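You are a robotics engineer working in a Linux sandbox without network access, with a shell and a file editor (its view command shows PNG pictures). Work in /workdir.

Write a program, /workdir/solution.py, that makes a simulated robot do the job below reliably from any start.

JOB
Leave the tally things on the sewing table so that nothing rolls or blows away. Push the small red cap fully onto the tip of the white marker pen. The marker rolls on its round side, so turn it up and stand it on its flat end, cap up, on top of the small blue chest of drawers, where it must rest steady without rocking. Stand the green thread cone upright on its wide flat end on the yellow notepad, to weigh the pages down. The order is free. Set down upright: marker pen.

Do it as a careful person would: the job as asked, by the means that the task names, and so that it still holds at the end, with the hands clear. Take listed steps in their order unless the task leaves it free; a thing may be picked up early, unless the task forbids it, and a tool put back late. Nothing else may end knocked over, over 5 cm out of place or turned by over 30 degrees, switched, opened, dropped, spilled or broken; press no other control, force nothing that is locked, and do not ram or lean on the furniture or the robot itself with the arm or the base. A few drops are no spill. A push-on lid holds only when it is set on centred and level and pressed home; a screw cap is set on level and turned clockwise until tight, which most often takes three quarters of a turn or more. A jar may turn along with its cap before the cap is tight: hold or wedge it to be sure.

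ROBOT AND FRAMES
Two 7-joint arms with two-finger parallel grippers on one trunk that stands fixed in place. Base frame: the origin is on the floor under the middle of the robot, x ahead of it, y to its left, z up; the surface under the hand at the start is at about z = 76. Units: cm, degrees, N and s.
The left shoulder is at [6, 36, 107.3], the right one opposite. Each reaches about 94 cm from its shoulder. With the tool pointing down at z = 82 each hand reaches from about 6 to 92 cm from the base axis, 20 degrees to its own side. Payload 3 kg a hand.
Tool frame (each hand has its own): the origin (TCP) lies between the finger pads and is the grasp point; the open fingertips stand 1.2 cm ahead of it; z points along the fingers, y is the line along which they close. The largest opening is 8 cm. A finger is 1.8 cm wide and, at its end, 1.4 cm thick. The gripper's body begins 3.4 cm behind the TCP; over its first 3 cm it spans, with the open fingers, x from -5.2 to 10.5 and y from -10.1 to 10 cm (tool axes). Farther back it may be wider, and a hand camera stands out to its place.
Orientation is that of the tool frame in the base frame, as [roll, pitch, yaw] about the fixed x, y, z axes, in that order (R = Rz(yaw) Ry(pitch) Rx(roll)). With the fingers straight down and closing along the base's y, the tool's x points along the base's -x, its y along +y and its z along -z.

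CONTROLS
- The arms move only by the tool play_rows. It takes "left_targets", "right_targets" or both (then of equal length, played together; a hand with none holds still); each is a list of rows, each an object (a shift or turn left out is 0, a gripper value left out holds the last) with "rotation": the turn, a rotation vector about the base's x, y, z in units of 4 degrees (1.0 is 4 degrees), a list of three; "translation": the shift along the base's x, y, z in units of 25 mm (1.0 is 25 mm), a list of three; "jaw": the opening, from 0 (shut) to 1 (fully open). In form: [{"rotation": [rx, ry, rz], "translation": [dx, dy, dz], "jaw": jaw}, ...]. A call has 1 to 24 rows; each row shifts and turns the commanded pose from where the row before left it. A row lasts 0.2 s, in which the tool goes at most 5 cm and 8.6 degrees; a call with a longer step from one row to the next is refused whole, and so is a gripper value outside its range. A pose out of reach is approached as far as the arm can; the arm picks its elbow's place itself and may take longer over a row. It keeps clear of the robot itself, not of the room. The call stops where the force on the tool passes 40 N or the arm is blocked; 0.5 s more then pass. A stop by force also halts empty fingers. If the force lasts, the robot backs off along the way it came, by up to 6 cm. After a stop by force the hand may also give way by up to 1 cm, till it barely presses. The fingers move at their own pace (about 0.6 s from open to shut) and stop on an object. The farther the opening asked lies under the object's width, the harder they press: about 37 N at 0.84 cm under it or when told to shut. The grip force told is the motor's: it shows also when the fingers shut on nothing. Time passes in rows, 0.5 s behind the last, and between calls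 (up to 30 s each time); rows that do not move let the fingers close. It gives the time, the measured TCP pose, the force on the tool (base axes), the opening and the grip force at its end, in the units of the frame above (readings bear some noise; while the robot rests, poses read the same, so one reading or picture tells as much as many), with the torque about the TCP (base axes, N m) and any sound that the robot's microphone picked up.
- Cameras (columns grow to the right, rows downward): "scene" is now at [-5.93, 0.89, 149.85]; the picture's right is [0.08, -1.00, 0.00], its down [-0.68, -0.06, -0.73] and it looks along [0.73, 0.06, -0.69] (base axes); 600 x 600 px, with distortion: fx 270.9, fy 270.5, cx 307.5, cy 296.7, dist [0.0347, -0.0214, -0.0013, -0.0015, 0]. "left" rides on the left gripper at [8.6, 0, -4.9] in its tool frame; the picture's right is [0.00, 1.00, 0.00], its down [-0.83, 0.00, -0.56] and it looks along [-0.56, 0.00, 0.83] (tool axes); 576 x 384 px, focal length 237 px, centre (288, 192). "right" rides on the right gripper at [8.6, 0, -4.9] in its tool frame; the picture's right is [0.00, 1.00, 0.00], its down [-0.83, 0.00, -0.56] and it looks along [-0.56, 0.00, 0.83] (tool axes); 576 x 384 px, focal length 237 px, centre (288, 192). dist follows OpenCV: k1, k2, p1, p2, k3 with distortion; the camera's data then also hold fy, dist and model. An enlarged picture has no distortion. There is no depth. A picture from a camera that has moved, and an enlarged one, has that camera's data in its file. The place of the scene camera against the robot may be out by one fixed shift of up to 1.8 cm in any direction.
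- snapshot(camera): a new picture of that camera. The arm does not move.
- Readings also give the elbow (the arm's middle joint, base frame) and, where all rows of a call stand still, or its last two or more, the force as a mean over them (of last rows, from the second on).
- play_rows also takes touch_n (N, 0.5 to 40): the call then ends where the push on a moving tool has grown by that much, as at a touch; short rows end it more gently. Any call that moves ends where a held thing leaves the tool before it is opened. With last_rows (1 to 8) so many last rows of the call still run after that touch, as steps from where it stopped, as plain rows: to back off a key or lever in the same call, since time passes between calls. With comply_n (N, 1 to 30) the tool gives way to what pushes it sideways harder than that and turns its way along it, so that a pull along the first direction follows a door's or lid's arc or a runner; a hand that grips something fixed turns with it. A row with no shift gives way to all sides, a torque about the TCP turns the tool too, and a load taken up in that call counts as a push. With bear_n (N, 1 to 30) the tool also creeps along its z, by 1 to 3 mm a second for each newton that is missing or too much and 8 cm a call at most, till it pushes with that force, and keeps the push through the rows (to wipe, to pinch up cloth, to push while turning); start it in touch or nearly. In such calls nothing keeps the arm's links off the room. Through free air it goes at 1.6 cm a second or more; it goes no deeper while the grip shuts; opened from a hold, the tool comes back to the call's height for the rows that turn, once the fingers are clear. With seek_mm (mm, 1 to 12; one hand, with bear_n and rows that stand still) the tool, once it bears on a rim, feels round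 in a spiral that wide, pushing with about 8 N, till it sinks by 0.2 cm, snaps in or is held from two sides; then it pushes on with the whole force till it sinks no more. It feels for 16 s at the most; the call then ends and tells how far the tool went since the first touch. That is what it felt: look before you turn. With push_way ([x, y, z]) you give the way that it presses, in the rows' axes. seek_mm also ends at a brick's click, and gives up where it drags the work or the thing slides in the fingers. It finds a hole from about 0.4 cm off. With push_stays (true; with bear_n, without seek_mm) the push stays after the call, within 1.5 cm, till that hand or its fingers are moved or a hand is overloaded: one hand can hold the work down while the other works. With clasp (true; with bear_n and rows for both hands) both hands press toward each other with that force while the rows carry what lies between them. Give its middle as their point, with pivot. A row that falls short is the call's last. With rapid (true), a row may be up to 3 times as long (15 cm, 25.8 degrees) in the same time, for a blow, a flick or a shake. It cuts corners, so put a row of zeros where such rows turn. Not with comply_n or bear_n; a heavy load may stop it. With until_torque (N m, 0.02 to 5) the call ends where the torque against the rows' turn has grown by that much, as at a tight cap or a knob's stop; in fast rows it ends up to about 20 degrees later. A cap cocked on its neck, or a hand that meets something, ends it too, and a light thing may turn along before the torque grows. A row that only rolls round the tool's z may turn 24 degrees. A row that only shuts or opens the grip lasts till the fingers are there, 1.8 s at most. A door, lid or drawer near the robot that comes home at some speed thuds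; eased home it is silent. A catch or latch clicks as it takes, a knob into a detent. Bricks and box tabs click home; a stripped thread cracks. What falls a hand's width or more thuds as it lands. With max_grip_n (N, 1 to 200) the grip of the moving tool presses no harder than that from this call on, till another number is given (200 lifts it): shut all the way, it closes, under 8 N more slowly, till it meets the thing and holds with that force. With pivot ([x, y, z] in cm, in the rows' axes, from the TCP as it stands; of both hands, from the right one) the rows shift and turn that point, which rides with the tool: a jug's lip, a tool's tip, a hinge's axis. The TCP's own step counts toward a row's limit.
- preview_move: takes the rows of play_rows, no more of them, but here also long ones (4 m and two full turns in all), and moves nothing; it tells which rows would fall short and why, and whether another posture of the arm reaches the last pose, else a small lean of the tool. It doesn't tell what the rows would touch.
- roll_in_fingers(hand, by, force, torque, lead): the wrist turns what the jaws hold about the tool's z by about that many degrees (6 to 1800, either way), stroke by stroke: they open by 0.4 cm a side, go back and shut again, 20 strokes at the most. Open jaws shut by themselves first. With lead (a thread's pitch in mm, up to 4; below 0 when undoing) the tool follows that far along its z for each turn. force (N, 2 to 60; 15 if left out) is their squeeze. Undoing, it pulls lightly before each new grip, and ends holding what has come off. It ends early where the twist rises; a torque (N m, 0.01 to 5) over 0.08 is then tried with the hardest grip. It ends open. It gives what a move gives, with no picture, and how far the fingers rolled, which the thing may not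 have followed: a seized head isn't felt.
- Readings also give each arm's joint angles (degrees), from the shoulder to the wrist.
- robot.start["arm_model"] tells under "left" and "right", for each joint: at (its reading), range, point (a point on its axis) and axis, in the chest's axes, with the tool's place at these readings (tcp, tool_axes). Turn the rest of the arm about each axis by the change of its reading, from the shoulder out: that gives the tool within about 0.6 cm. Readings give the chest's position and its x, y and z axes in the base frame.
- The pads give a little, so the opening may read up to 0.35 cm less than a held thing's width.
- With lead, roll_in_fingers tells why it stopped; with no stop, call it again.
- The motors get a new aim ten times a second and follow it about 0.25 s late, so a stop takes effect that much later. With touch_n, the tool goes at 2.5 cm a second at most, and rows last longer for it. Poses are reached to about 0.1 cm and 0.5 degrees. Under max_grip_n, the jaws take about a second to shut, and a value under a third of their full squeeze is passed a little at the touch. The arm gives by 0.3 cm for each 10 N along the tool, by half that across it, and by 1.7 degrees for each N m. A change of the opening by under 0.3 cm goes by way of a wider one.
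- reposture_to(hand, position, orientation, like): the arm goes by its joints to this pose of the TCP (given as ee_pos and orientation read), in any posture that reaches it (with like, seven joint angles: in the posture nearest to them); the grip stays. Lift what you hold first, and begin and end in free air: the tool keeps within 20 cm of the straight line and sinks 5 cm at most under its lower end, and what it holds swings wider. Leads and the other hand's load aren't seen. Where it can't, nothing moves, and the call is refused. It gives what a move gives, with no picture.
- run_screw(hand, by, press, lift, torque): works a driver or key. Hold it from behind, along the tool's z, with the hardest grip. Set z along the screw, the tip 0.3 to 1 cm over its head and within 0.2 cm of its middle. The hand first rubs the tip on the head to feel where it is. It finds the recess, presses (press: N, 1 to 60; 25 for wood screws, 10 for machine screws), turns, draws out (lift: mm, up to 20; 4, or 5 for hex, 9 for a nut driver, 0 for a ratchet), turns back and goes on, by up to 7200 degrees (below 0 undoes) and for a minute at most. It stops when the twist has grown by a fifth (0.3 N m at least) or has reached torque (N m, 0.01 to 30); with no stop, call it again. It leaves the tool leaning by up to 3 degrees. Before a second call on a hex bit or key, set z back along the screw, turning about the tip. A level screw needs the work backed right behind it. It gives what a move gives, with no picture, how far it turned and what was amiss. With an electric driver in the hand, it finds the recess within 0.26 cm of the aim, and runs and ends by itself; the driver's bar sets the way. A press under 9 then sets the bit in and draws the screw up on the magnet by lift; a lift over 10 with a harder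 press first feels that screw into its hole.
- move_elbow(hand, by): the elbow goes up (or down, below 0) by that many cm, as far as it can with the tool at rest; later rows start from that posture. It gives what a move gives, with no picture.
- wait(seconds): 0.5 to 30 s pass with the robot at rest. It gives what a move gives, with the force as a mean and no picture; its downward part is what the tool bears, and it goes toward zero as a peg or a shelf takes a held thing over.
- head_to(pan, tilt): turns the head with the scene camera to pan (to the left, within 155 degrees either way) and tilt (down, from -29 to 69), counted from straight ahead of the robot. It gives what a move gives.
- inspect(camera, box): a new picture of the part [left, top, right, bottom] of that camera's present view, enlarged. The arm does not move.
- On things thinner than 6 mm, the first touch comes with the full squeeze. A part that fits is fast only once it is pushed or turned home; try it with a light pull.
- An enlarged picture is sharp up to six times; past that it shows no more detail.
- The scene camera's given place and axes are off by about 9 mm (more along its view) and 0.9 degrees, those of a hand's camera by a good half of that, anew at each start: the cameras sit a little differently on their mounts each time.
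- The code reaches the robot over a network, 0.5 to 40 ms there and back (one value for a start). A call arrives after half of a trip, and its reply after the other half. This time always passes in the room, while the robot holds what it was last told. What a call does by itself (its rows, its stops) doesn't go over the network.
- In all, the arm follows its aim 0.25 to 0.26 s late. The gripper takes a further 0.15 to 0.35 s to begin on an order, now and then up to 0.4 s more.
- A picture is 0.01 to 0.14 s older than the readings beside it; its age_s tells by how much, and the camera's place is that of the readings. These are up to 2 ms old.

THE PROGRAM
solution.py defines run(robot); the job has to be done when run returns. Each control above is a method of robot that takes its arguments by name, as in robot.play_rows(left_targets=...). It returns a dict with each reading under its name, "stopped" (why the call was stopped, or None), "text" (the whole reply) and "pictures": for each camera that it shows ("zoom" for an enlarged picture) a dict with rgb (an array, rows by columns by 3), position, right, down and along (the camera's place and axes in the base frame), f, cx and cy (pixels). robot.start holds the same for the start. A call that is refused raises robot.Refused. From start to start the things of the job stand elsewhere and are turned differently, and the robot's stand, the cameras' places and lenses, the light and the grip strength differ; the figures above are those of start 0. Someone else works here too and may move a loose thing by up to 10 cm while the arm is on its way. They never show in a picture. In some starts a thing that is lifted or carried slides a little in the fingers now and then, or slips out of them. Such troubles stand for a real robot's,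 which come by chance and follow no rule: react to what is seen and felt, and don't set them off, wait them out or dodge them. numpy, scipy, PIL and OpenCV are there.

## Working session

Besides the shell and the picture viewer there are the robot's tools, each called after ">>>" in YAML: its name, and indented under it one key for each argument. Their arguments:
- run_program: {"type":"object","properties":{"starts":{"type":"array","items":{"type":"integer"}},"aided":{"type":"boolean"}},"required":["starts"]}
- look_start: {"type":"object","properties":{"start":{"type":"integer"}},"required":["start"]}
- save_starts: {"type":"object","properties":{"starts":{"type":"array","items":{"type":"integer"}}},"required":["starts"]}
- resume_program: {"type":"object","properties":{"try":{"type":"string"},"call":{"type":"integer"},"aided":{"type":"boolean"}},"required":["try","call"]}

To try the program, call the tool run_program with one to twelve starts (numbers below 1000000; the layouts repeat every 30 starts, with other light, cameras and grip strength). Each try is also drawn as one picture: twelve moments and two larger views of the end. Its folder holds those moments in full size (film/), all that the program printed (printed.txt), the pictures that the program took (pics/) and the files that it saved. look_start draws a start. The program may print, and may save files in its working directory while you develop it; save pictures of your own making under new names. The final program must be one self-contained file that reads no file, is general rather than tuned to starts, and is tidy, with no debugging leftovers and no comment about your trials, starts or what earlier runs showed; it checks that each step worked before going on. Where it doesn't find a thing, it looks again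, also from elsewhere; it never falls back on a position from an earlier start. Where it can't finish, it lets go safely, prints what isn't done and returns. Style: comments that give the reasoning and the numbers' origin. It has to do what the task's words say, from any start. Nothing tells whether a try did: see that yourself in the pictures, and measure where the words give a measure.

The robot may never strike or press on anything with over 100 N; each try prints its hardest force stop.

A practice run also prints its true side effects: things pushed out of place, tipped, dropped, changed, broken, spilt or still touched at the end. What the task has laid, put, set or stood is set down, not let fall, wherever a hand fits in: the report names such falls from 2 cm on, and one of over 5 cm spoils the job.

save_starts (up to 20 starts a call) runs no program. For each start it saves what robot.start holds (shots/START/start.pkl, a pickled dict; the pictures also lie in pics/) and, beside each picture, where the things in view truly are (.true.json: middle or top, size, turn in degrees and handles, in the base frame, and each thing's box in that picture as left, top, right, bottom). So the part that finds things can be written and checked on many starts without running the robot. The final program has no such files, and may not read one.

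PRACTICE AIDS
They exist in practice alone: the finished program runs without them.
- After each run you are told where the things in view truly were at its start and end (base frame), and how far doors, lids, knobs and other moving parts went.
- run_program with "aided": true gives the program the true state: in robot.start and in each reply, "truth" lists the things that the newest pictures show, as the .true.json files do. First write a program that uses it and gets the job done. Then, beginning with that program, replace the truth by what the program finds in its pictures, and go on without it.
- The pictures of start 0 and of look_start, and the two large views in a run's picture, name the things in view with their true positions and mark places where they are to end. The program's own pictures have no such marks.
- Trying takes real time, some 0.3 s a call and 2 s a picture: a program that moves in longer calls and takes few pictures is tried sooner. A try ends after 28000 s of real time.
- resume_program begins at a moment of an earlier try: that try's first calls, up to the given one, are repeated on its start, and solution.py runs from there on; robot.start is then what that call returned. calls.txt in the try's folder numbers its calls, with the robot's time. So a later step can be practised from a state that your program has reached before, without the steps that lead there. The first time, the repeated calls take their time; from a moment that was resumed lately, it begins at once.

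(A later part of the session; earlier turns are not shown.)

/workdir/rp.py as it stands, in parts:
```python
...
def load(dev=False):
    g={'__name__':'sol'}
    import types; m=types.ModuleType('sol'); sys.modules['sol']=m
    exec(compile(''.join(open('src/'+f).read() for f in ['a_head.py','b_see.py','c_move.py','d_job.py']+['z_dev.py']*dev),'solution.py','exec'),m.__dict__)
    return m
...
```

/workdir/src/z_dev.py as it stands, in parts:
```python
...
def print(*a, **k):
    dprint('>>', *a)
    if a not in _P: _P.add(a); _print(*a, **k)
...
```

>>> run_program:
  starts: [3036,3037,3038,3039,3040,3041,3042,3043,3044,3045,3046,3047]
  aided: false

```text
start 3036: the program ran to its end; ended at 200 s after 126 calls; force stops 0; side effects: none; picture: runs/048_start3036/film.png
truly, at the start (base frame, cm): marker pen middle [66.8, 25.9, 76.9], turned 124.0 degrees; small parts chest middle [82.9, 10.3, 82.1], turned 5.0 degrees; green thread cone middle [62.8, -33.6, 82.0], turned -168.0 degrees; tally pad middle [86.7, -31.6, 76.4], turned 180.0 degrees; marker cap middle [63.0, 14.8, 78.3], turned -180.0 degrees; red thread cone middle [78.5, -9.0, 89.0], turned -180.0 degrees; handwheel middle [93.3, 14.5, 96.2], turned to 0.0 degrees (shut 0.0, open 360.0); bobbin winder latch middle [98.3, 11.9, 102.0], turned to -35.0 degrees (shut -35.0, open 10.0)
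truly, at the end (base frame, cm): marker pen middle [82.9, 10.6, 94.3], turned -50.0 degrees; small parts chest middle [82.9, 10.3, 82.1], turned 5.0 degrees; green thread cone middle [86.6, -31.3, 82.8], turned 162.0 degrees; tally pad middle [86.7, -31.6, 76.4], turned 180.0 degrees; marker cap middle [83.1, 10.5, 99.3], turned -128.0 degrees; red thread cone middle [78.5, -9.0, 89.0], turned -180.0 degrees; handwheel middle [93.3, 14.5, 96.2], turned to 0.0 degrees (shut 0.0, open 360.0)
truly, parts that move: handwheel turns from 0 (shut) to 360 (open) degrees: 0 at the start, 0 to 0 on the way, 0 at the end; bobbin winder latch turns from -35 (shut) to 10 (open) degrees: -35 at the start, -35 to -35 on the way, -35 at the end; lower parts drawer slides from 0 (shut) to 110 (open) mm: 0 at the start, 0 to 0 on the way, 0 at the end; reverse lever turns from 0 (shut) to 25 (open) degrees: -0 at the start, -0 to -0 on the way, -0 at the end; stitch length dial turns from -105 (shut) to 105 (open) degrees: -15 at the start, -15 to -15 on the way, -15 at the end; speed dial turns from -90 (shut) to 90 (open) degrees: 0 at the start, 0 to 0 on the way, 0 at the end
Done.

start 3037: the program ran to its end; ended at 668 s after 344 calls; force stops 0; side effects: none; picture: runs/048_start3037/film.png
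truly, at the start (base frame, cm): marker pen middle [61.8, 25.9, 76.9], turned 124.0 degrees; small parts chest middle [80.4, 26.8, 82.1], turned -19.0 degrees; green thread cone middle [55.3, -21.8, 82.0], turned -85.0 degrees; tally pad middle [77.4, -36.1, 76.4], turned 98.0 degrees; marker cap middle [58.0, 14.8, 78.3], turned -180.0 degrees; red thread cone middle [73.5, -9.0, 89.0], turned -180.0 degrees; handwheel middle [88.3, 14.5, 96.2], turned to 0.0 degrees (shut 0.0, open 360.0); bobbin winder latch middle [93.3, 11.9, 102.0], turned to -35.0 degrees (shut -35.0, open 10.0)
truly, at the end (base frame, cm): marker pen middle [87.3, 2.7, 76.9], turned -64.0 degrees; small parts chest middle [80.4, 26.8, 82.1], turned -19.0 degrees; green thread cone middle [79.0, -36.2, 82.8], turned -143.0 degrees; tally pad middle [77.4, -36.1, 76.4], turned 98.0 degrees; red thread cone middle [73.5, -9.0, 89.0], turned -180.0 degrees; marker cap middle [73.2, 11.5, 76.8], turned -137.0 degrees; handwheel middle [88.3, 14.5, 96.2], turned to 0.0 degrees (shut 0.0, open 360.0); bobbin winder latch middle [93.3, 11.9, 102.0], turned to -35.0 degrees (shut -35.0, open 10.0)
truly, parts that move: handwheel turns from 0 (shut) to 360 (open) degrees: 0 at the start, 0 to 0 on the way, 0 at the end; bobbin winder latch turns from -35 (shut) to 10 (open) degrees: -35 at the start, -35 to -35 on the way, -35 at the end; lower parts drawer slides from 0 (shut) to 110 (open) mm: 0 at the start, 0 to 0 on the way, 0 at the end; upper parts drawer slides from 0 (shut) to 110 (open) mm: 0 at the start, 0 to 0 on the way, 0 at the end; reverse lever turns from 0 (shut) to 25 (open) degrees: -0 at the start, -0 to -0 on the way, -0 at the end; stitch length dial turns from -105 (shut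) to 105 (open) degrees: -15 at the start, -15 to -15 on the way, -15 at the end; speed dial turns from -90 (shut) to 90 (open) degrees: 0 at the start, 0 to 0 on the way, 0 at the end; bobbin winder spindle turns from 0 (shut) to 360 (open) degrees: 0 at the start, 0 to 0 on the way, 0 at the end
Setback: the green cone does not show in the fingers as it should.
Setback: the green cone has been moved.
Setback: the marker pen has been moved.
Setback: the marker pen is no longer in the fingers.
Setback: no hand can take the marker pen where it has to go.
Setback: no hand can take the marker pen where it has to go.
Setback: no hand can take the marker pen where it has to go.
Setback: the cap is no longer in the fingers.
Setback: no hand can take the marker pen where it has to go.
While looking for the marker pen: there is no free way for the right hand.
Setback: no hand can take the marker pen where it has to go.
Setback: no hand can take the cap where it has to go.
Setback: no hand can take the marker pen where it has to go.
Setback: no hand can take the cap where it has to go.
Setback: no hand can take the marker pen where it has to go.
Setback: no hand can take the cap where it has to go.
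Setback: no hand can take the marker pen where it has to go.
Not done: the marker does not stand capped on the chest.

start 3038: the program ran to its end; ended at 232 s after 148 calls; force stops 0; side effects: none; picture: runs/048_start3038/film.png
truly, at the start (base frame, cm): marker pen middle [61.9, 30.9, 76.9], turned 124.0 degrees; small parts chest middle [75.6, 13.1, 82.1], turned -67.0 degrees; green thread cone middle [58.7, -22.5, 82.0], turned 165.0 degrees; tally pad middle [78.3, -21.9, 76.4], turned 174.0 degrees; marker cap middle [58.0, 19.8, 78.3], turned 180.0 degrees; upper parts drawer middle [75.9, 12.4, 83.7], slid to 0.0 (shut 0.0, open 11.0); red thread cone middle [73.5, -4.0, 89.0], turned 180.0 degrees; handwheel middle [88.3, 19.5, 96.2], turned to 0.0 degrees (shut 0.0, open 360.0); lower parts drawer middle [75.9, 12.4, 77.9], slid to 0.0 (shut 0.0, open 11.0); speed dial middle [93.9, 23.5, 103.7], turned to 0.0 degrees (shut -90.0, open 90.0); bobbin winder latch middle [93.3, 16.9, 102.0], turned to -35.0 degrees (shut -35.0, open 10.0); stitch length dial middle [96.5, 25.6, 92.8], turned to -15.0 degrees (shut -105.0, open 105.0); reverse lever middle [96.3, 26.0, 86.8], turned to -0.0 degrees (shut 0.0, open 25.0)
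truly, at the end (base frame, cm): marker pen middle [75.4, 13.0, 94.3], turned -62.0 degrees; small parts chest middle [75.6, 13.1, 82.1], turned -67.0 degrees; green thread cone middle [78.3, -20.9, 82.8], turned 121.0 degrees; tally pad middle [78.3, -21.9, 76.4], turned 174.0 degrees; marker cap middle [75.5, 12.9, 99.3], turned -143.0 degrees; handwheel middle [88.3, 19.5, 96.2], turned to 0.0 degrees (shut 0.0, open 360.0); upper parts drawer middle [75.9, 12.4, 83.7], slid to 0.0 (shut 0.0, open 11.0); red thread cone middle [73.5, -4.0, 89.0], turned 180.0 degrees; speed dial middle [93.9, 23.5, 103.7], turned to 0.0 degrees (shut -90.0, open 90.0); lower parts drawer middle [75.9, 12.4, 77.9], slid to 0.0 (shut 0.0, open 11.0); bobbin winder latch middle [93.3, 16.9, 102.0], turned to -35.0 degrees (shut -35.0, open 10.0); stitch length dial middle [96.5, 25.6, 92.8], turned to -15.0 degrees (shut -105.0, open 105.0); reverse lever middle [96.3, 26.0, 86.8], turned to -0.0 degrees (shut 0.0, open 25.0)
truly, parts that move: upper parts drawer slides from 0 (shut) to 110 (open) mm: 0 at the start, 0 to 0 on the way, 0 at the end; handwheel turns from 0 (shut) to 360 (open) degrees: 0 at the start, 0 to 0 on the way, 0 at the end; lower parts drawer slides from 0 (shut) to 110 (open) mm: 0 at the start, 0 to 0 on the way, 0 at the end; speed dial turns from -90 (shut) to 90 (open) degrees: 0 at the start, 0 to 0 on the way, 0 at the end; bobbin winder latch turns from -35 (shut) to 10 (open) degrees: -35 at the start, -35 to -35 on the way, -35 at the end; stitch length dial turns from -105 (shut) to 105 (open) degrees: -15 at the start, -15 to -15 on the way, -15 at the end; reverse lever turns from 0 (shut) to 25 (open) degrees: -0 at the start, -0 to -0 on the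 way, -0 at the end; needle lamp switch turns from -40 (shut) to 40 (open) degrees: -40 at the start, -40 to -40 on the way, -40 at the end
Setback: the marker pen does not show in the fingers as it should.
Done.

start 3039: the program ran to its end; ended at 215 s after 139 calls; force stops 0; side effects: none; picture: runs/048_start3039/film.png
truly, at the start (base frame, cm): marker pen middle [66.9, 30.9, 76.9], turned 124.0 degrees; small parts chest middle [85.0, 15.0, 82.1], turned -16.0 degrees; green thread cone middle [63.2, -25.9, 82.0], turned 117.0 degrees; tally pad middle [84.0, -24.2, 76.4], turned 16.0 degrees; marker cap middle [63.0, 19.8, 78.3], turned 180.0 degrees; handwheel middle [93.3, 19.5, 96.2], turned to 0.0 degrees (shut 0.0, open 360.0); red thread cone middle [78.5, -4.0, 89.0], turned 180.0 degrees; stitch length dial middle [101.5, 25.6, 92.8], turned to -15.0 degrees (shut -105.0, open 105.0); reverse lever middle [101.3, 26.0, 86.8], turned to -0.0 degrees (shut 0.0, open 25.0)
truly, at the end (base frame, cm): marker pen middle [85.4, 14.9, 94.3], turned -116.0 degrees; small parts chest middle [85.0, 15.0, 82.1], turned -16.0 degrees; green thread cone middle [84.4, -25.5, 82.8], turned 72.0 degrees; tally pad middle [84.0, -24.2, 76.4], turned 16.0 degrees; marker cap middle [85.6, 14.8, 99.3], turned -105.0 degrees; handwheel middle [93.3, 19.5, 96.2], turned to 0.0 degrees (shut 0.0, open 360.0); red thread cone middle [78.5, -4.0, 89.0], turned 180.0 degrees; stitch length dial middle [101.5, 25.6, 92.8], turned to -15.0 degrees (shut -105.0, open 105.0)
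truly, parts that move: handwheel turns from 0 (shut) to 360 (open) degrees: 0 at the start, 0 to 0 on the way, 0 at the end; stitch length dial turns from -105 (shut) to 105 (open) degrees: -15 at the start, -15 to -15 on the way, -15 at the end; reverse lever turns from 0 (shut) to 25 (open) degrees: -0 at the start, -0 to -0 on the way, -0 at the end; bobbin winder latch turns from -35 (shut) to 10 (open) degrees: -35 at the start, -35 to -35 on the way, -35 at the end; speed dial turns from -90 (shut) to 90 (open) degrees: 0 at the start, 0 to 0 on the way, 0 at the end
Setback: the marker pen has been moved.
Done.

start 3040: the program ran to its end; ended at 224 s after 139 calls; force stops 0; side effects: none; picture: runs/048_start3040/film.png
truly, at the start (base frame, cm): marker pen middle [66.9, 30.9, 76.9], turned 124.0 degrees; small parts chest middle [83.9, 12.3, 82.1], turned 8.0 degrees; green thread cone middle [60.7, -22.1, 82.0], turned 121.0 degrees; tally pad middle [91.4, -25.0, 76.4], turned -81.0 degrees; red thread cone middle [78.5, -4.0, 89.0], turned 180.0 degrees; marker cap middle [63.0, 19.8, 78.3], turned 180.0 degrees
truly, at the end (base frame, cm): marker pen middle [84.8, 11.7, 94.3], turned -163.0 degrees; small parts chest middle [83.9, 12.3, 82.1], turned 8.0 degrees; green thread cone middle [90.0, -25.1, 82.8], turned 46.0 degrees; tally pad middle [91.4, -25.0, 76.4], turned -81.0 degrees; red thread cone middle [78.5, -4.0, 89.0], turned 180.0 degrees; marker cap middle [85.0, 11.7, 99.3], turned -107.0 degrees
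truly, parts that move: bobbin winder latch turns from -35 (shut) to 10 (open) degrees: -35 at the start, -35 to -35 on the way, -35 at the end; upper parts drawer slides from 0 (shut) to 110 (open) mm: 0 at the start, 0 to 0 on the way, 0 at the end; lower parts drawer slides from 0 (shut) to 110 (open) mm: 0 at the start, 0 to 0 on the way, 0 at the end; handwheel turns from 0 (shut) to 360 (open) degrees: 0 at the start, 0 to 0 on the way, 0 at the end; reverse lever turns from 0 (shut) to 25 (open) degrees: -0 at the start, -0 to -0 on the way, -0 at the end; speed dial turns from -90 (shut) to 90 (open) degrees: 0 at the start, 0 to 0 on the way, 0 at the end; stitch length dial turns from -105 (shut) to 105 (open) degrees: -15 at the start, -15 to -15 on the way, -15 at the end; needle lamp switch turns from -40 (shut) to 40 (open) degrees: -40 at the start, -40 to -40 on the way, -40 at the end
Setback: the marker pen has been moved.
Done.

start 3041: the program ran to its end; ended at 201 s after 134 calls; force stops 0; side effects: none; picture: runs/048_start3041/film.png
truly, at the start (base frame, cm): marker pen middle [61.9, 35.9, 76.9], turned 124.0 degrees; small parts chest middle [74.0, 19.0, 82.1], turned 180.0 degrees; green thread cone middle [55.8, -31.6, 82.0], turned -108.0 degrees; tally pad middle [86.9, -19.5, 76.4], turned -79.0 degrees; marker cap middle [58.0, 24.8, 78.3], turned 180.0 degrees; red thread cone middle [73.5, 1.0, 89.0], turned 180.0 degrees; upper parts drawer middle [73.3, 19.0, 83.7], slid to 0.0 (shut 0.0, open 11.0); lower parts drawer middle [73.3, 19.0, 77.9], slid to 0.0 (shut 0.0, open 11.0); handwheel middle [88.3, 24.5, 96.2], turned to 0.0 degrees (shut 0.0, open 360.0)
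truly, at the end (base frame, cm): marker pen middle [74.0, 18.9, 94.3], turned -78.0 degrees; small parts chest middle [74.0, 19.0, 82.1], turned 180.0 degrees; green thread cone middle [85.1, -19.9, 82.8], turned -169.0 degrees; tally pad middle [86.9, -19.5, 76.4], turned -79.0 degrees; marker cap middle [74.0, 18.7, 99.3], turned -179.0 degrees; red thread cone middle [73.5, 1.0, 89.0], turned 180.0 degrees; upper parts drawer middle [73.3, 19.0, 83.7], slid to 0.0 (shut 0.0, open 11.0); lower parts drawer middle [73.3, 19.0, 77.9], slid to 0.0 (shut 0.0, open 11.0); handwheel middle [88.3, 24.5, 96.2], turned to 0.0 degrees (shut 0.0, open 360.0)
truly, parts that move: upper parts drawer slides from 0 (shut) to 110 (open) mm: 0 at the start, 0 to 0 on the way, 0 at the end; lower parts drawer slides from 0 (shut) to 110 (open) mm: 0 at the start, 0 to 0 on the way, 0 at the end; handwheel turns from 0 (shut) to 360 (open) degrees: 0 at the start, 0 to 0 on the way, 0 at the end; reverse lever turns from 0 (shut) to 25 (open) degrees: -0 at the start, -0 to -0 on the way, -0 at the end; stitch length dial turns from -105 (shut) to 105 (open) degrees: -15 at the start, -15 to -15 on the way, -15 at the end
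Done.

start 3042: the program ran to its end; ended at 194 s after 122 calls; force stops 0; side effects: none; picture: runs/048_start3042/film.png
truly, at the start (base frame, cm): marker pen middle [61.8, 35.9, 76.9], turned 124.0 degrees; small parts chest middle [80.6, 34.7, 82.1], turned 1.0 degrees; green thread cone middle [57.7, -20.4, 82.0], turned 144.0 degrees; tally pad middle [76.0, -22.6, 76.4], turned -3.0 degrees; red thread cone middle [73.5, 1.0, 89.0], turned -180.0 degrees; marker cap middle [58.0, 24.8, 78.3], turned -180.0 degrees; handwheel middle [88.3, 24.5, 96.2], turned to 0.0 degrees (shut 0.0, open 360.0); bobbin winder latch middle [93.3, 21.9, 102.0], turned to -35.0 degrees (shut -35.0, open 10.0)
truly, at the end (base frame, cm): marker pen middle [80.3, 34.8, 94.3], turned -63.0 degrees; small parts chest middle [80.6, 34.7, 82.1], turned 1.0 degrees; green thread cone middle [76.1, -23.6, 82.8], turned 84.0 degrees; tally pad middle [76.0, -22.6, 76.4], turned -3.0 degrees; red thread cone middle [73.5, 1.0, 89.0], turned -180.0 degrees; marker cap middle [80.1, 34.7, 99.3], turned 106.0 degrees; handwheel middle [88.3, 24.5, 96.2], turned to 0.0 degrees (shut 0.0, open 360.0); bobbin winder latch middle [93.3, 21.9, 102.0], turned to -35.0 degrees (shut -35.0, open 10.0)
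truly, parts that move: handwheel turns from 0 (shut) to 360 (open) degrees: 0 at the start, 0 to 0 on the way, 0 at the end; bobbin winder latch turns from -35 (shut) to 10 (open) degrees: -35 at the start, -35 to -35 on the way, -35 at the end; reverse lever turns from 0 (shut) to 25 (open) degrees: -0 at the start, -0 to -0 on the way, -0 at the end; stitch length dial turns from -105 (shut) to 105 (open) degrees: -15 at the start, -15 to -15 on the way, -15 at the end; bobbin winder spindle turns from 0 (shut) to 360 (open) degrees: 0 at the start, 0 to 0 on the way, 0 at the end; upper parts drawer slides from 0 (shut) to 110 (open) mm: 0 at the start, 0 to 0 on the way, 0 at the end; lower parts drawer slides from 0 (shut) to 110 (open) mm: 0 at the start, 0 to 0 on the way, 0 at the end
Done.

start 3043: the program ran to its end; ended at 198 s after 132 calls; force stops 0; side effects: none; picture: runs/048_start3043/film.png
truly, at the start (base frame, cm): marker pen middle [61.9, 30.9, 76.9], turned 124.0 degrees; small parts chest middle [76.8, 14.5, 82.1], turned 175.0 degrees; green thread cone middle [56.8, -30.4, 82.0], turned 118.0 degrees; tally pad middle [81.9, -23.2, 76.4], turned 7.0 degrees; handwheel middle [88.3, 19.5, 96.2], turned to 0.0 degrees (shut 0.0, open 360.0); speed dial middle [93.9, 23.5, 103.7], turned to 0.0 degrees (shut -90.0, open 90.0); red thread cone middle [73.5, -4.0, 89.0], turned 180.0 degrees; marker cap middle [58.0, 19.8, 78.3], turned 180.0 degrees; upper parts drawer middle [76.1, 14.5, 83.7], slid to 0.0 (shut 0.0, open 11.0); bobbin winder latch middle [93.3, 16.9, 102.0], turned to -35.0 degrees (shut -35.0, open 10.0); bobbin winder spindle middle [96.5, 17.4, 101.4], turned to 0.0 degrees (shut 0.0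, open 360.0); stitch length dial middle [96.5, 25.6, 92.8], turned to -15.0 degrees (shut -105.0, open 105.0); lower parts drawer middle [76.1, 14.5, 77.9], slid to 0.0 (shut 0.0, open 11.0); reverse lever middle [96.3, 26.0, 86.8], turned to -0.0 degrees (shut 0.0, open 25.0)
truly, at the end (base frame, cm): marker pen middle [76.8, 15.0, 94.3], turned -77.0 degrees; small parts chest middle [76.8, 14.5, 82.1], turned 175.0 degrees; green thread cone middle [81.8, -24.1, 82.8], turned 73.0 degrees; tally pad middle [81.9, -23.2, 76.4], turned 7.0 degrees; marker cap middle [76.9, 14.9, 99.3], turned -129.0 degrees; handwheel middle [88.3, 19.5, 96.2], turned to 0.0 degrees (shut 0.0, open 360.0); speed dial middle [93.9, 23.5, 103.7], turned to 0.0 degrees (shut -90.0, open 90.0); red thread cone middle [73.5, -4.0, 89.0], turned 180.0 degrees; bobbin winder latch middle [93.3, 16.9, 102.0], turned to -35.0 degrees (shut -35.0, open 10.0); upper parts drawer middle [76.1, 14.5, 83.7], slid to 0.0 (shut 0.0, open 11.0); bobbin winder spindle middle [96.5, 17.4, 101.4], turned to 0.0 degrees (shut 0.0, open 360.0); stitch length dial middle [96.5, 25.6, 92.8], turned to -15.0 degrees (shut -105.0, open 105.0); lower parts drawer middle [76.1, 14.5, 77.9], slid to 0.0 (shut 0.0, open 11.0)
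truly, parts that move: handwheel turns from 0 (shut) to 360 (open) degrees: 0 at the start, 0 to 0 on the way, 0 at the end; speed dial turns from -90 (shut) to 90 (open) degrees: 0 at the start, 0 to 0 on the way, 0 at the end; upper parts drawer slides from 0 (shut) to 110 (open) mm: 0 at the start, 0 to 0 on the way, 0 at the end; bobbin winder latch turns from -35 (shut) to 10 (open) degrees: -35 at the start, -35 to -35 on the way, -35 at the end; bobbin winder spindle turns from 0 (shut) to 360 (open) degrees: 0 at the start, 0 to 0 on the way, 0 at the end; stitch length dial turns from -105 (shut) to 105 (open) degrees: -15 at the start, -15 to -15 on the way, -15 at the end; lower parts drawer slides from 0 (shut) to 110 (open) mm: 0 at the start, 0 to 0 on the way, 0 at the end; reverse lever turns from 0 (shut) to 25 (open) degrees: -0 at the start, -0 to -0 on the way, -0 at the end
Done.

start 3044: the program ran to its end; ended at 364 s after 223 calls; force stops 0; side effects: none; picture: runs/048_start3044/film.png
truly, at the start (base frame, cm): marker pen middle [18.3, 69.1, 76.9], turned 169.0 degrees; small parts chest middle [38.7, 61.9, 82.1], turned -128.0 degrees; green thread cone middle [58.3, 23.3, 82.0], turned -122.0 degrees; tally pad middle [76.5, 42.9, 76.4], turned -21.0 degrees; speed dial middle [46.2, 86.6, 103.7], turned to 0.0 degrees (shut -90.0, open 90.0); handwheel middle [45.1, 79.7, 96.2], turned to 0.0 degrees (shut 0.0, open 360.0); marker cap middle [23.5, 58.6, 78.3], turned -135.0 degrees
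truly, at the end (base frame, cm): marker pen middle [41.3, 65.5, 94.3], turned -75.0 degrees; small parts chest middle [41.5, 65.8, 82.1], turned -151.0 degrees; green thread cone middle [76.4, 41.6, 82.8], turned -122.0 degrees; tally pad middle [76.5, 42.9, 76.4], turned -21.0 degrees; marker cap middle [41.4, 65.4, 99.3], turned -105.0 degrees; speed dial middle [46.2, 86.6, 103.7], turned to 0.0 degrees (shut -90.0, open 90.0); handwheel middle [45.1, 79.7, 96.2], turned to 0.0 degrees (shut 0.0, open 360.0)
truly, parts that move: speed dial turns from -90 (shut) to 90 (open) degrees: 0 at the start, 0 to 0 on the way, 0 at the end; handwheel turns from 0 (shut) to 360 (open) degrees: 0 at the start, 0 to 0 on the way, 0 at the end; upper parts drawer slides from 0 (shut) to 110 (open) mm: 0 at the start, 0 to 0 on the way, 0 at the end; lower parts drawer slides from 0 (shut) to 110 (open) mm: 0 at the start, 0 to 0 on the way, 0 at the end; power switch turns from -40 (shut) to 40 (open) degrees: 40 at the start, 40 to 40 on the way, 40 at the end; bobbin winder latch turns from -35 (shut) to 10 (open) degrees: -35 at the start, -35 to -35 on the way, -35 at the end; stitch length dial turns from -105 (shut) to 105 (open) degrees: -15 at the start, -15 to -15 on the way, -15 at the end; reverse lever turns from 0 (shut) to 25 (open) degrees: -0 at the start, -0 to -0 on the way, -0 at the end
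Setback: no hand can take the cap where it has to go.
Setback: no hand can take the cap where it has to go.
Setback: no hand can take the cap where it has to go.
Setback: no hand can take the cap where it has to go.
Done.

start 3045: the program ran to its end; ended at 212 s after 133 calls; force stops 0; side effects: none; picture: runs/048_start3045/film.png
truly, at the start (base frame, cm): marker pen middle [66.9, 35.9, 76.9], turned 124.0 degrees; small parts chest middle [86.1, 26.6, 82.1], turned -106.0 degrees; green thread cone middle [62.0, -15.0, 82.0], turned 180.0 degrees; tally pad middle [81.4, -15.7, 76.4], turned 162.0 degrees; marker cap middle [63.0, 24.8, 78.3], turned 180.0 degrees; red thread cone middle [78.5, 1.0, 89.0], turned 180.0 degrees
truly, at the end (base frame, cm): marker pen middle [85.4, 26.7, 94.3], turned -124.0 degrees; small parts chest middle [86.1, 26.6, 82.1], turned -106.0 degrees; green thread cone middle [81.0, -14.0, 82.8], turned 149.0 degrees; tally pad middle [81.4, -15.7, 76.4], turned 162.0 degrees; red thread cone middle [78.5, 1.0, 89.0], turned 180.0 degrees; marker cap middle [85.2, 26.6, 99.3], turned 113.0 degrees
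truly, parts that move: upper parts drawer slides from 0 (shut) to 110 (open) mm: 0 at the start, 0 to 0 on the way, 0 at the end; lower parts drawer slides from 0 (shut) to 110 (open) mm: 0 at the start, 0 to 0 on the way, 0 at the end; handwheel turns from 0 (shut) to 360 (open) degrees: 0 at the start, 0 to 0 on the way, 0 at the end; reverse lever turns from 0 (shut) to 25 (open) degrees: -0 at the start, -0 to -0 on the way, -0 at the end; stitch length dial turns from -105 (shut) to 105 (open) degrees: -15 at the start, -15 to -15 on the way, -15 at the end
Done.

start 3046: the program ran to its end; ended at 232 s after 147 calls; force stops 0; side effects: none; picture: runs/048_start3046/film.png
truly, at the start (base frame, cm): marker pen middle [66.8, 30.9, 76.9], turned 124.0 degrees; small parts chest middle [87.2, 23.1, 82.1], turned 168.0 degrees; green thread cone middle [63.6, -31.5, 82.0], turned -135.0 degrees; tally pad middle [84.1, -18.6, 76.4], turned 13.0 degrees; marker cap middle [63.0, 19.8, 78.3], turned -180.0 degrees; red thread cone middle [78.5, -4.0, 89.0], turned -180.0 degrees; upper parts drawer middle [86.5, 23.3, 83.7], slid to 0.0 (shut 0.0, open 11.0); handwheel middle [93.3, 19.5, 96.2], turned to 0.0 degrees (shut 0.0, open 360.0); lower parts drawer middle [86.5, 23.3, 77.9], slid to 0.0 (shut 0.0, open 11.0)
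truly, at the end (base frame, cm): marker pen middle [87.1, 23.5, 94.3], turned -57.0 degrees; small parts chest middle [87.2, 23.1, 82.1], turned 168.0 degrees; green thread cone middle [84.4, -19.4, 82.8], turned -179.0 degrees; tally pad middle [84.1, -18.6, 76.4], turned 13.0 degrees; marker cap middle [86.9, 23.5, 99.3], turned 112.0 degrees; red thread cone middle [78.5, -4.0, 89.0], turned -180.0 degrees; handwheel middle [93.3, 19.5, 96.2], turned to 0.0 degrees (shut 0.0, open 360.0); upper parts drawer middle [86.5, 23.3, 83.7], slid to 0.0 (shut 0.0, open 11.0); bobbin winder latch middle [98.3, 16.9, 102.0], turned to -35.0 degrees (shut -35.0, open 10.0); lower parts drawer middle [86.5, 23.3, 77.9], slid to 0.0 (shut 0.0, open 11.0)
truly, parts that move: upper parts drawer slides from 0 (shut) to 110 (open) mm: 0 at the start, 0 to 0 on the way, 0 at the end; handwheel turns from 0 (shut) to 360 (open) degrees: 0 at the start, 0 to 0 on the way, 0 at the end; lower parts drawer slides from 0 (shut) to 110 (open) mm: 0 at the start, 0 to 0 on the way, 0 at the end; reverse lever turns from 0 (shut) to 25 (open) degrees: -0 at the start, -0 to -0 on the way, -0 at the end; stitch length dial turns from -105 (shut) to 105 (open) degrees: -15 at the start, -15 to -15 on the way, -15 at the end; bobbin winder latch turns from -35 (shut) to 10 (open) degrees: -35 at the start, -35 to -35 on the way, -35 at the end
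Setback: the marker pen has been moved.
Done.

start 3047: the program ran to its end; ended at 202 s after 130 calls; force stops 0; side effects: none; picture: runs/048_start3047/film.png
truly, at the start (base frame, cm): marker pen middle [61.9, 30.9, 76.9], turned 124.0 degrees; small parts chest middle [76.6, 11.4, 82.1], turned -14.0 degrees; green thread cone middle [70.6, -32.1, 82.0], turned 46.0 degrees; tally pad middle [92.9, -29.4, 76.4], turned -93.0 degrees; red thread cone middle [73.5, -4.0, 89.0], turned 180.0 degrees; handwheel middle [88.3, 19.5, 96.2], turned to 0.0 degrees (shut 0.0, open 360.0); marker cap middle [58.0, 19.8, 78.3], turned 180.0 degrees; bobbin winder latch middle [93.3, 16.9, 102.0], turned to -35.0 degrees (shut -35.0, open 10.0); stitch length dial middle [96.5, 25.6, 92.8], turned to -15.0 degrees (shut -105.0, open 105.0); reverse lever middle [96.3, 26.0, 86.8], turned to -0.0 degrees (shut 0.0, open 25.0)
truly, at the end (base frame, cm): marker pen middle [76.1, 11.4, 94.3], turned -69.0 degrees; small parts chest middle [76.6, 11.4, 82.1], turned -14.0 degrees; green thread cone middle [91.9, -29.6, 82.8], turned 1.0 degrees; tally pad middle [92.9, -29.4, 76.4], turned -93.0 degrees; marker cap middle [76.2, 11.3, 99.3], turned -147.0 degrees; handwheel middle [88.3, 19.5, 96.2], turned to 0.0 degrees (shut 0.0, open 360.0); red thread cone middle [73.5, -4.0, 89.0], turned 180.0 degrees; bobbin winder latch middle [93.3, 16.9, 102.0], turned to -35.0 degrees (shut -35.0, open 10.0); speed dial middle [93.9, 23.5, 103.7], turned to 0.0 degrees (shut -90.0, open 90.0); bobbin winder spindle middle [96.5, 17.4, 101.4], turned to 0.0 degrees (shut 0.0, open 360.0); stitch length dial middle [96.5, 25.6, 92.8], turned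 to -15.0 degrees (shut -105.0, open 105.0); reverse lever middle [96.3, 26.0, 86.8], turned to -0.0 degrees (shut 0.0, open 25.0)
truly, parts that move: handwheel turns from 0 (shut) to 360 (open) degrees: 0 at the start, 0 to 0 on the way, 0 at the end; bobbin winder latch turns from -35 (shut) to 10 (open) degrees: -35 at the start, -35 to -35 on the way, -35 at the end; stitch length dial turns from -105 (shut) to 105 (open) degrees: -15 at the start, -15 to -15 on the way, -15 at the end; reverse lever turns from 0 (shut) to 25 (open) degrees: -0 at the start, -0 to -0 on the way, -0 at the end; lower parts drawer slides from 0 (shut) to 110 (open) mm: 0 at the start, 0 to 0 on the way, 0 at the end; upper parts drawer slides from 0 (shut) to 110 (open) mm: 0 at the start, 0 to 0 on the way, 0 at the end; needle lamp switch turns from -40 (shut) to 40 (open) degrees: -40 at the start, -40 to -40 on the way, -40 at the end; speed dial turns from -90 (shut) to 90 (open) degrees: 0 at the start, 0 to 0 on the way, 0 at the end
Done.
```

```bash
cd /workdir && cp solution.py solution_run048.py && ls runs/048_start3037 runs/048_start3037/film && ls runs/048_start3037/pics | wc -l
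```

```text
runs/048_start3037:
calls.txt
film
film.png
pics
printed.txt
solution.py

runs/048_start3037/film:
00_0s.png
01_32s.png
02_64s.png
03_89s.png
04_118s.png
05_156s.png
06_200s.png
07_268s.png
08_339s.png
09_422s.png
10_538s.png
11_668s.png
338
```

View /workdir/runs/048_start3037/film.png

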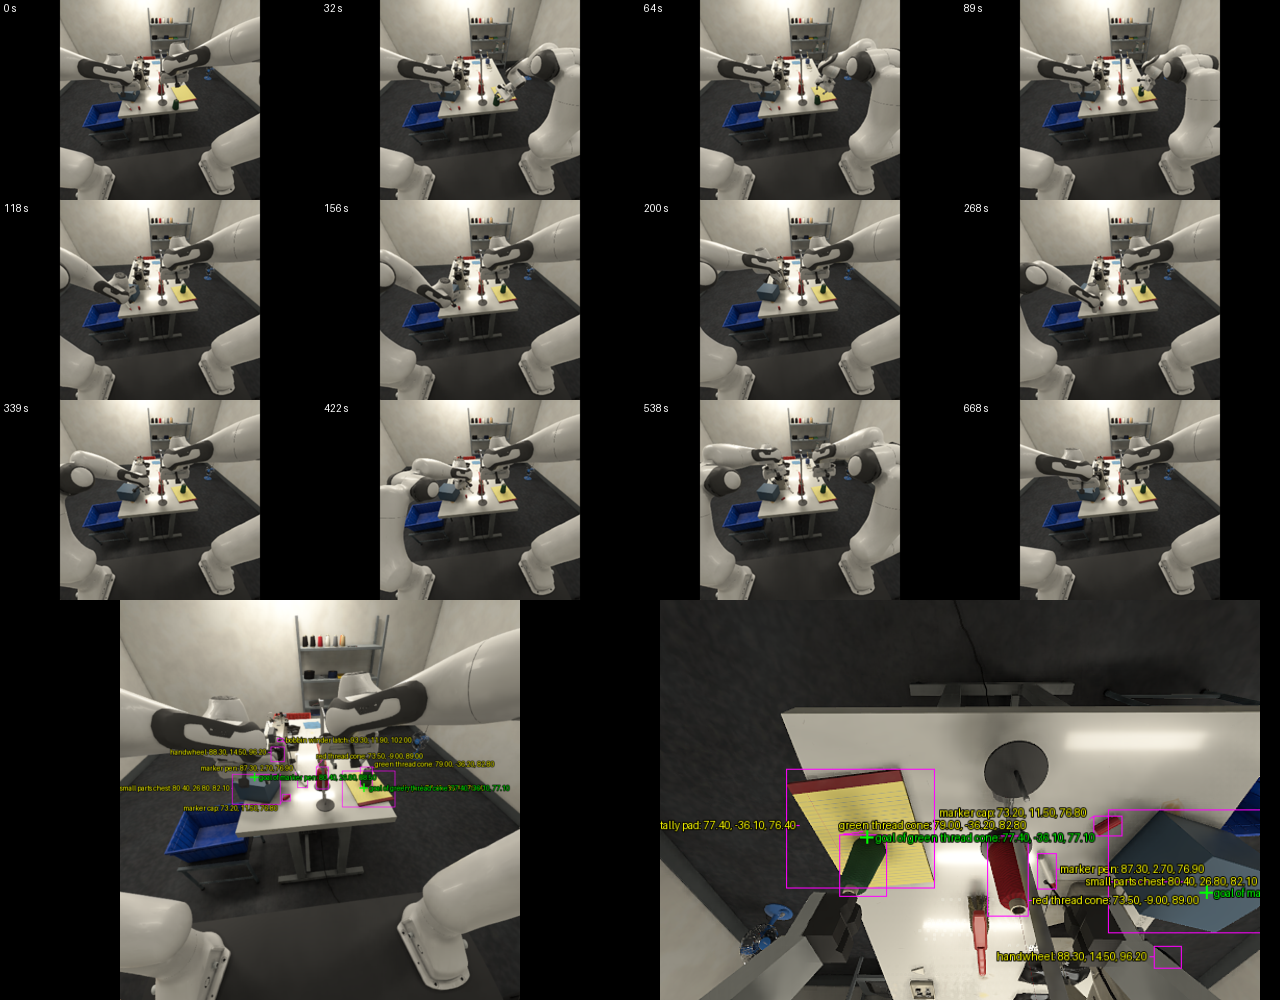

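View /workdir/runs/048_start3044/film.png

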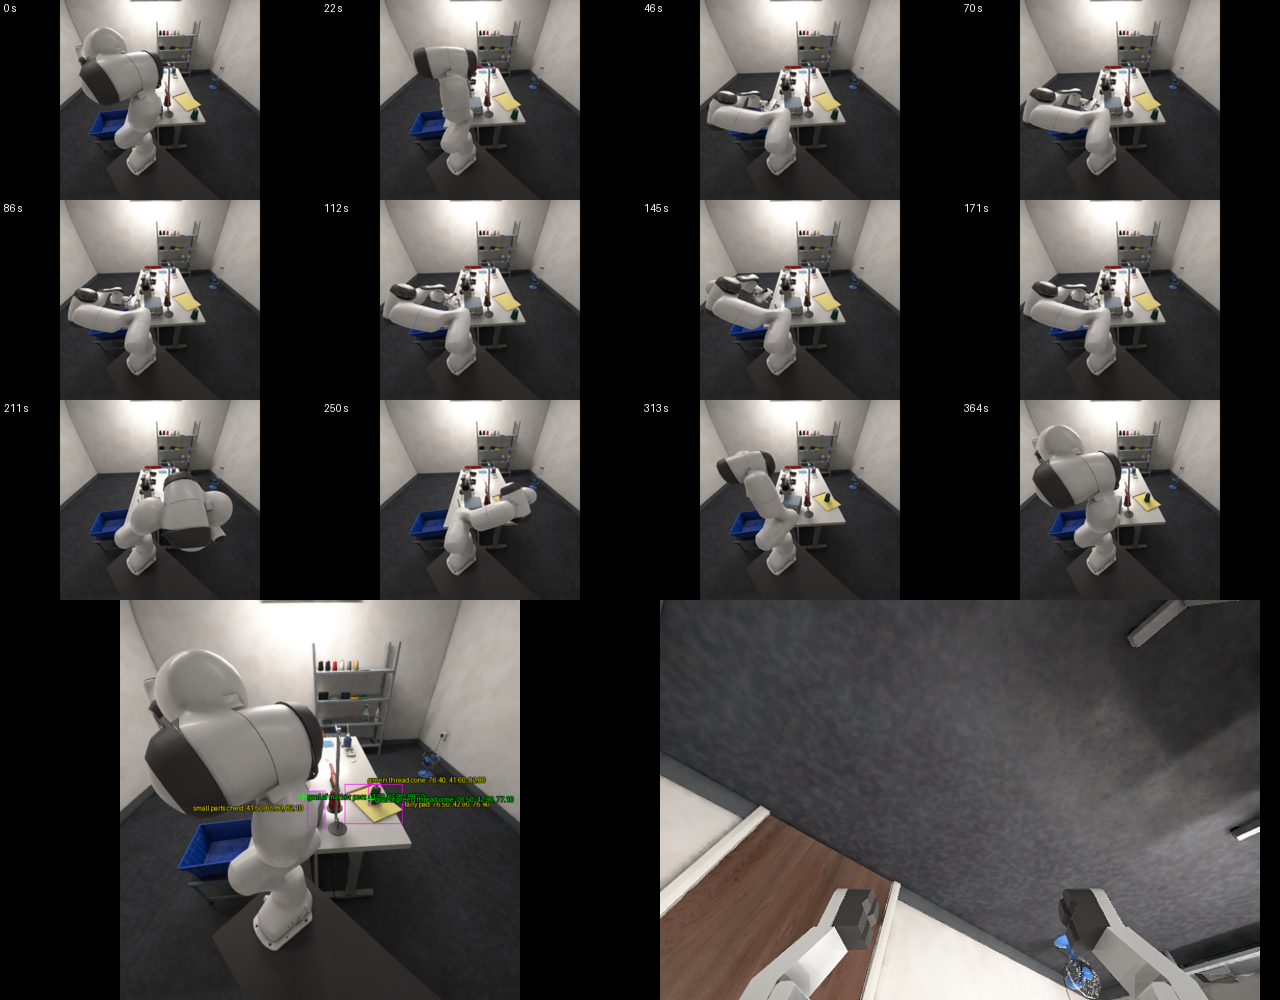

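```bash
cd /workdir && cat mont.py; ls runs/048_start3044/pics | grep png | tr '\n' ' ' | cut -c1-2500; echo; sed -n 1,60p runs/048_start3044/calls.txt | tr '\n' ';'
```

```text
import sys, cv2, numpy as np
out=sys.argv[1]; fs=sys.argv[2:]
ims=[]
for f in fs:
    im=cv2.imread(f)
    s=min(400/im.shape[1],290/im.shape[0]); im=cv2.resize(im,None,fx=s,fy=s,interpolation=cv2.INTER_AREA)
    c=np.zeros((290,400,3),np.uint8); c[:im.shape[0],:im.shape[1]]=im
    cv2.putText(c,f.split('/')[-1],(5,283),0,0.5,(0,255,255),1)
    ims.append(c)
while len(ims)%4: ims.append(np.zeros((290,400,3),np.uint8))
cv2.imwrite(out,np.vstack([np.hstack(ims[i:i+4]) for i in range(0,len(ims),4)]))
000_left.png 000_right.png 000_scene.png 001_zoom.png 002_zoom.png 003_zoom.png 005_zoom.png 009_left.png 010_zoom.png 013_zoom.png 015_zoom.png 020_zoom.png 028_zoom.png 029_left.png 037_left.png 038_zoom.png 042_left.png 043_zoom.png 046_left.png 047_zoom.png 049_zoom.png 052_zoom.png 057_zoom.png 061_zoom.png 062_left.png 070_left.png 071_zoom.png 075_left.png 076_zoom.png 079_left.png 080_zoom.png 082_zoom.png 085_zoom.png 089_zoom.png 094_zoom.png 095_left.png 102_left.png 103_zoom.png 106_left.png 107_zoom.png 110_left.png 111_zoom.png 113_zoom.png 116_zoom.png 120_zoom.png 125_zoom.png 126_left.png 133_left.png 134_zoom.png 137_left.png 138_zoom.png 140_left.png 144_left.png 145_zoom.png 148_left.png 149_zoom.png 151_zoom.png 153_zoom.png 161_zoom.png 183_zoom.png 184_left.png 193_left.png 194_zoom.png 199_left.png 201_left.png 202_zoom.png 205_zoom.png 207_zoom.png 212_zoom.png 220_zoom.png 223_left.png 224_zoom.png 237_zoom.png 246_zoom.png 247_left.png 254_left.png 255_zoom.png 258_left.png 

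1 3.7 s inspect;2 4.6 s inspect;3 5.6 s inspect;4 6.7 s inspect;5 16.7 s play_rows;6 17.6 s play_rows;7 17.6 s snapshot;8 18.0 s inspect;9 21.9 s play_rows;10 21.9 s inspect;11 25.5 s play_rows;12 25.5 s inspect;13 28.5 s play_rows;14 30.0 s play_rows;15 31.1 s play_rows;16 31.1 s inspect;17 32.8 s play_rows;18 33.9 s play_rows;19 35.0 s play_rows;20 36.1 s play_rows;21 37.2 s play_rows;22 37.9 s play_rows;23 37.9 s inspect;24 38.1 s snapshot;25 39.3 s play_rows;26 42.9 s play_rows;27 44.2 s play_rows;28 45.5 s play_rows;29 47.4 s play_rows;30 47.4 s snapshot;31 47.9 s inspect;32 54.4 s play_rows;33 55.1 s play_rows;34 55.1 s snapshot;35 55.6 s inspect;36 62.5 s play_rows;37 62.5 s snapshot;38 63.7 s inspect;39 66.4 s play_rows;40 66.4 s inspect;41 69.9 s play_rows;42 69.9 s inspect;43 72.3 s play_rows;44 74.0 s play_rows;45 75.2 s play_rows;46 75.2 s inspect;47 76.7 s play_rows;48 77.8 s play_rows;49 78.5 s play_rows;50 78.5 s inspect;51 78.7 s snapshot;52 80.2 s play_rows;53 83.4 s play_rows;54 84.9 s play_rows;55 86.4 s play_rows;56 88.3 s play_rows;57 88.3 s snapshot;58 88.9 s inspect;59 95.5 s play_rows;60 96.2 s play_rows;
```

```bash
cd /workdir && P=runs/048_start3044/pics; python3 mont.py /tmp/m.png $P/000_left.png $P/009_left.png $P/029_left.png $P/037_left.png $P/042_left.png $P/046_left.png $P/075_left.png $P/137_left.png $P/140_left.png $P/199_left.png $P/201_left.png $P/258_left.png; cat $P/009_left.json | head -c 600
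```

```text
{"position": [20.66, 59.28, 95.32], "right": [-0.9697, -0.2443, -0.0019], "down": [-0.1911, 0.7533, 0.6293], "along": [-0.1522, 0.6106, -0.7772], "f": 236.8, "cx": 288.0, "cy": 192.0, "age_s": 0.044}
```

View /tmp/m.png

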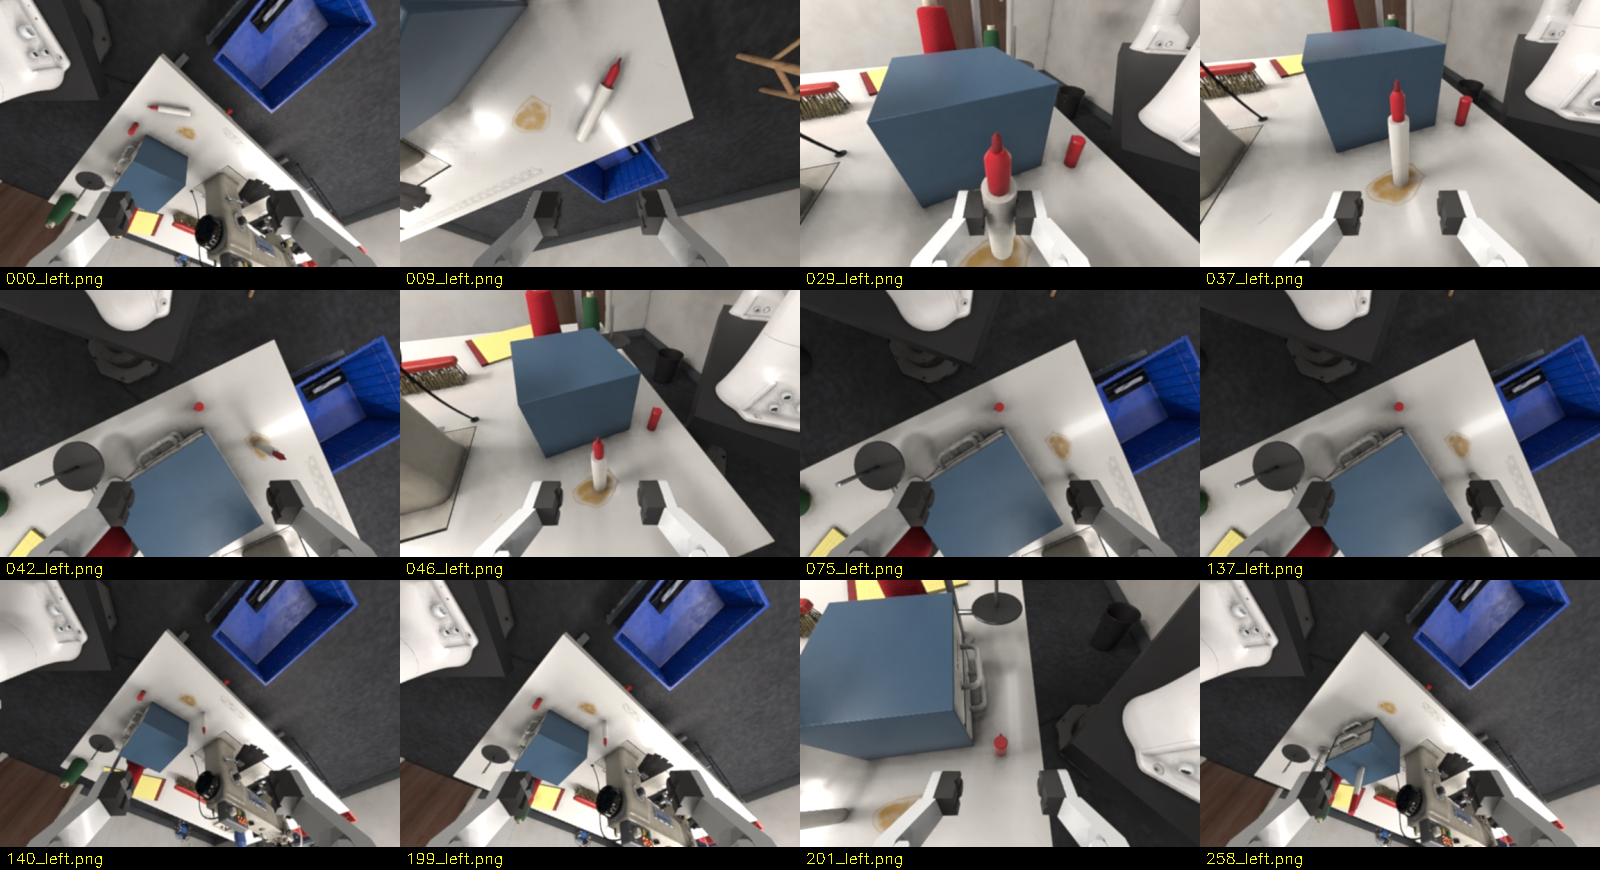

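```bash
cd /workdir && P=runs/048_start3044/pics; python3 mont.py /tmp/m.png $P/201_left.png $P/202_zoom.png $P/205_zoom.png $P/207_zoom.png $P/212_zoom.png $P/220_zoom.png $P/223_left.png $P/224_zoom.png $P/237_zoom.png $P/246_zoom.png $P/247_left.png $P/254_left.png; sed -n 165,223p runs/048_start3044/calls.txt | tr '\n' ';'; for i in 201_left 205_zoom 207_zoom 212_zoom 220_zoom 223_left 237_zoom 246_zoom 254_left; do echo; echo -n $i; python3 -c "
import json;d=json.load(open('$P/$i.json'));print(d['position'],d['right'])" | tr -d '\n'; done
```

```text
165 255.2 s inspect;166 262.4 s play_rows;167 267.7 s play_rows;168 269.0 s play_rows;169 269.0 s snapshot;170 281.1 s play_rows;171 281.1 s snapshot;172 281.9 s inspect;173 288.7 s play_rows;174 288.7 s inspect;175 293.1 s play_rows;176 293.1 s inspect;177 296.1 s play_rows;178 297.6 s play_rows;179 298.7 s play_rows;180 298.7 s inspect;181 300.4 s play_rows;182 301.5 s play_rows;183 302.6 s play_rows;184 303.7 s play_rows;185 304.8 s play_rows;186 305.9 s play_rows;187 306.8 s play_rows;188 306.8 s inspect;189 309.1 s play_rows;190 310.1 s play_rows;191 310.1 s snapshot;192 311.0 s inspect;193 313.4 s play_rows;194 314.1 s play_rows;195 317.0 s play_rows;196 317.8 s play_rows;197 323.1 s play_rows;198 325.2 s play_rows;199 327.9 s play_rows;200 333.3 s play_rows;201 334.0 s play_rows;202 335.1 s play_rows;203 335.1 s inspect;204 337.0 s play_rows;205 338.1 s play_rows;206 339.2 s play_rows;207 340.3 s play_rows;208 341.4 s play_rows;209 342.6 s play_rows;210 343.7 s play_rows;211 344.4 s play_rows;212 344.5 s inspect;213 344.6 s snapshot;214 346.5 s play_rows;215 349.9 s play_rows;216 351.2 s play_rows;217 352.8 s play_rows;218 354.6 s play_rows;219 354.7 s snapshot;220 355.6 s inspect;221 362.8 s play_rows;222 364.1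 s play_rows;223 364.1 s snapshot;
201_left[19.3, 62.94, 100.9] [-0.7072, -0.707, 0.0022]
205_zoom[19.21, 62.68, 92.67] [-0.7092, -0.705, 0.0011]
207_zoom[23.15, 58.81, 89.57] [-0.7089, -0.7053, 0.0021]
212_zoom[23.62, 58.39, 91.74] [-0.7092, -0.705, 0.0019]
220_zoom[32.37, 78.62, 104.81] [-0.261, -0.9653, -0.0024]
223_left[29.55, 79.37, 103.5] [-0.2612, -0.9653, -0.0029]
237_zoom[32.46, 78.82, 100.44] [-0.262, -0.9651, -0.0046]
246_zoom[41.77, 65.59, 112.6] [-0.2611, -0.9653, 0.0022]
254_left[35.92, 67.15, 113.82] [-0.2612, -0.9653, 0.0024]
```

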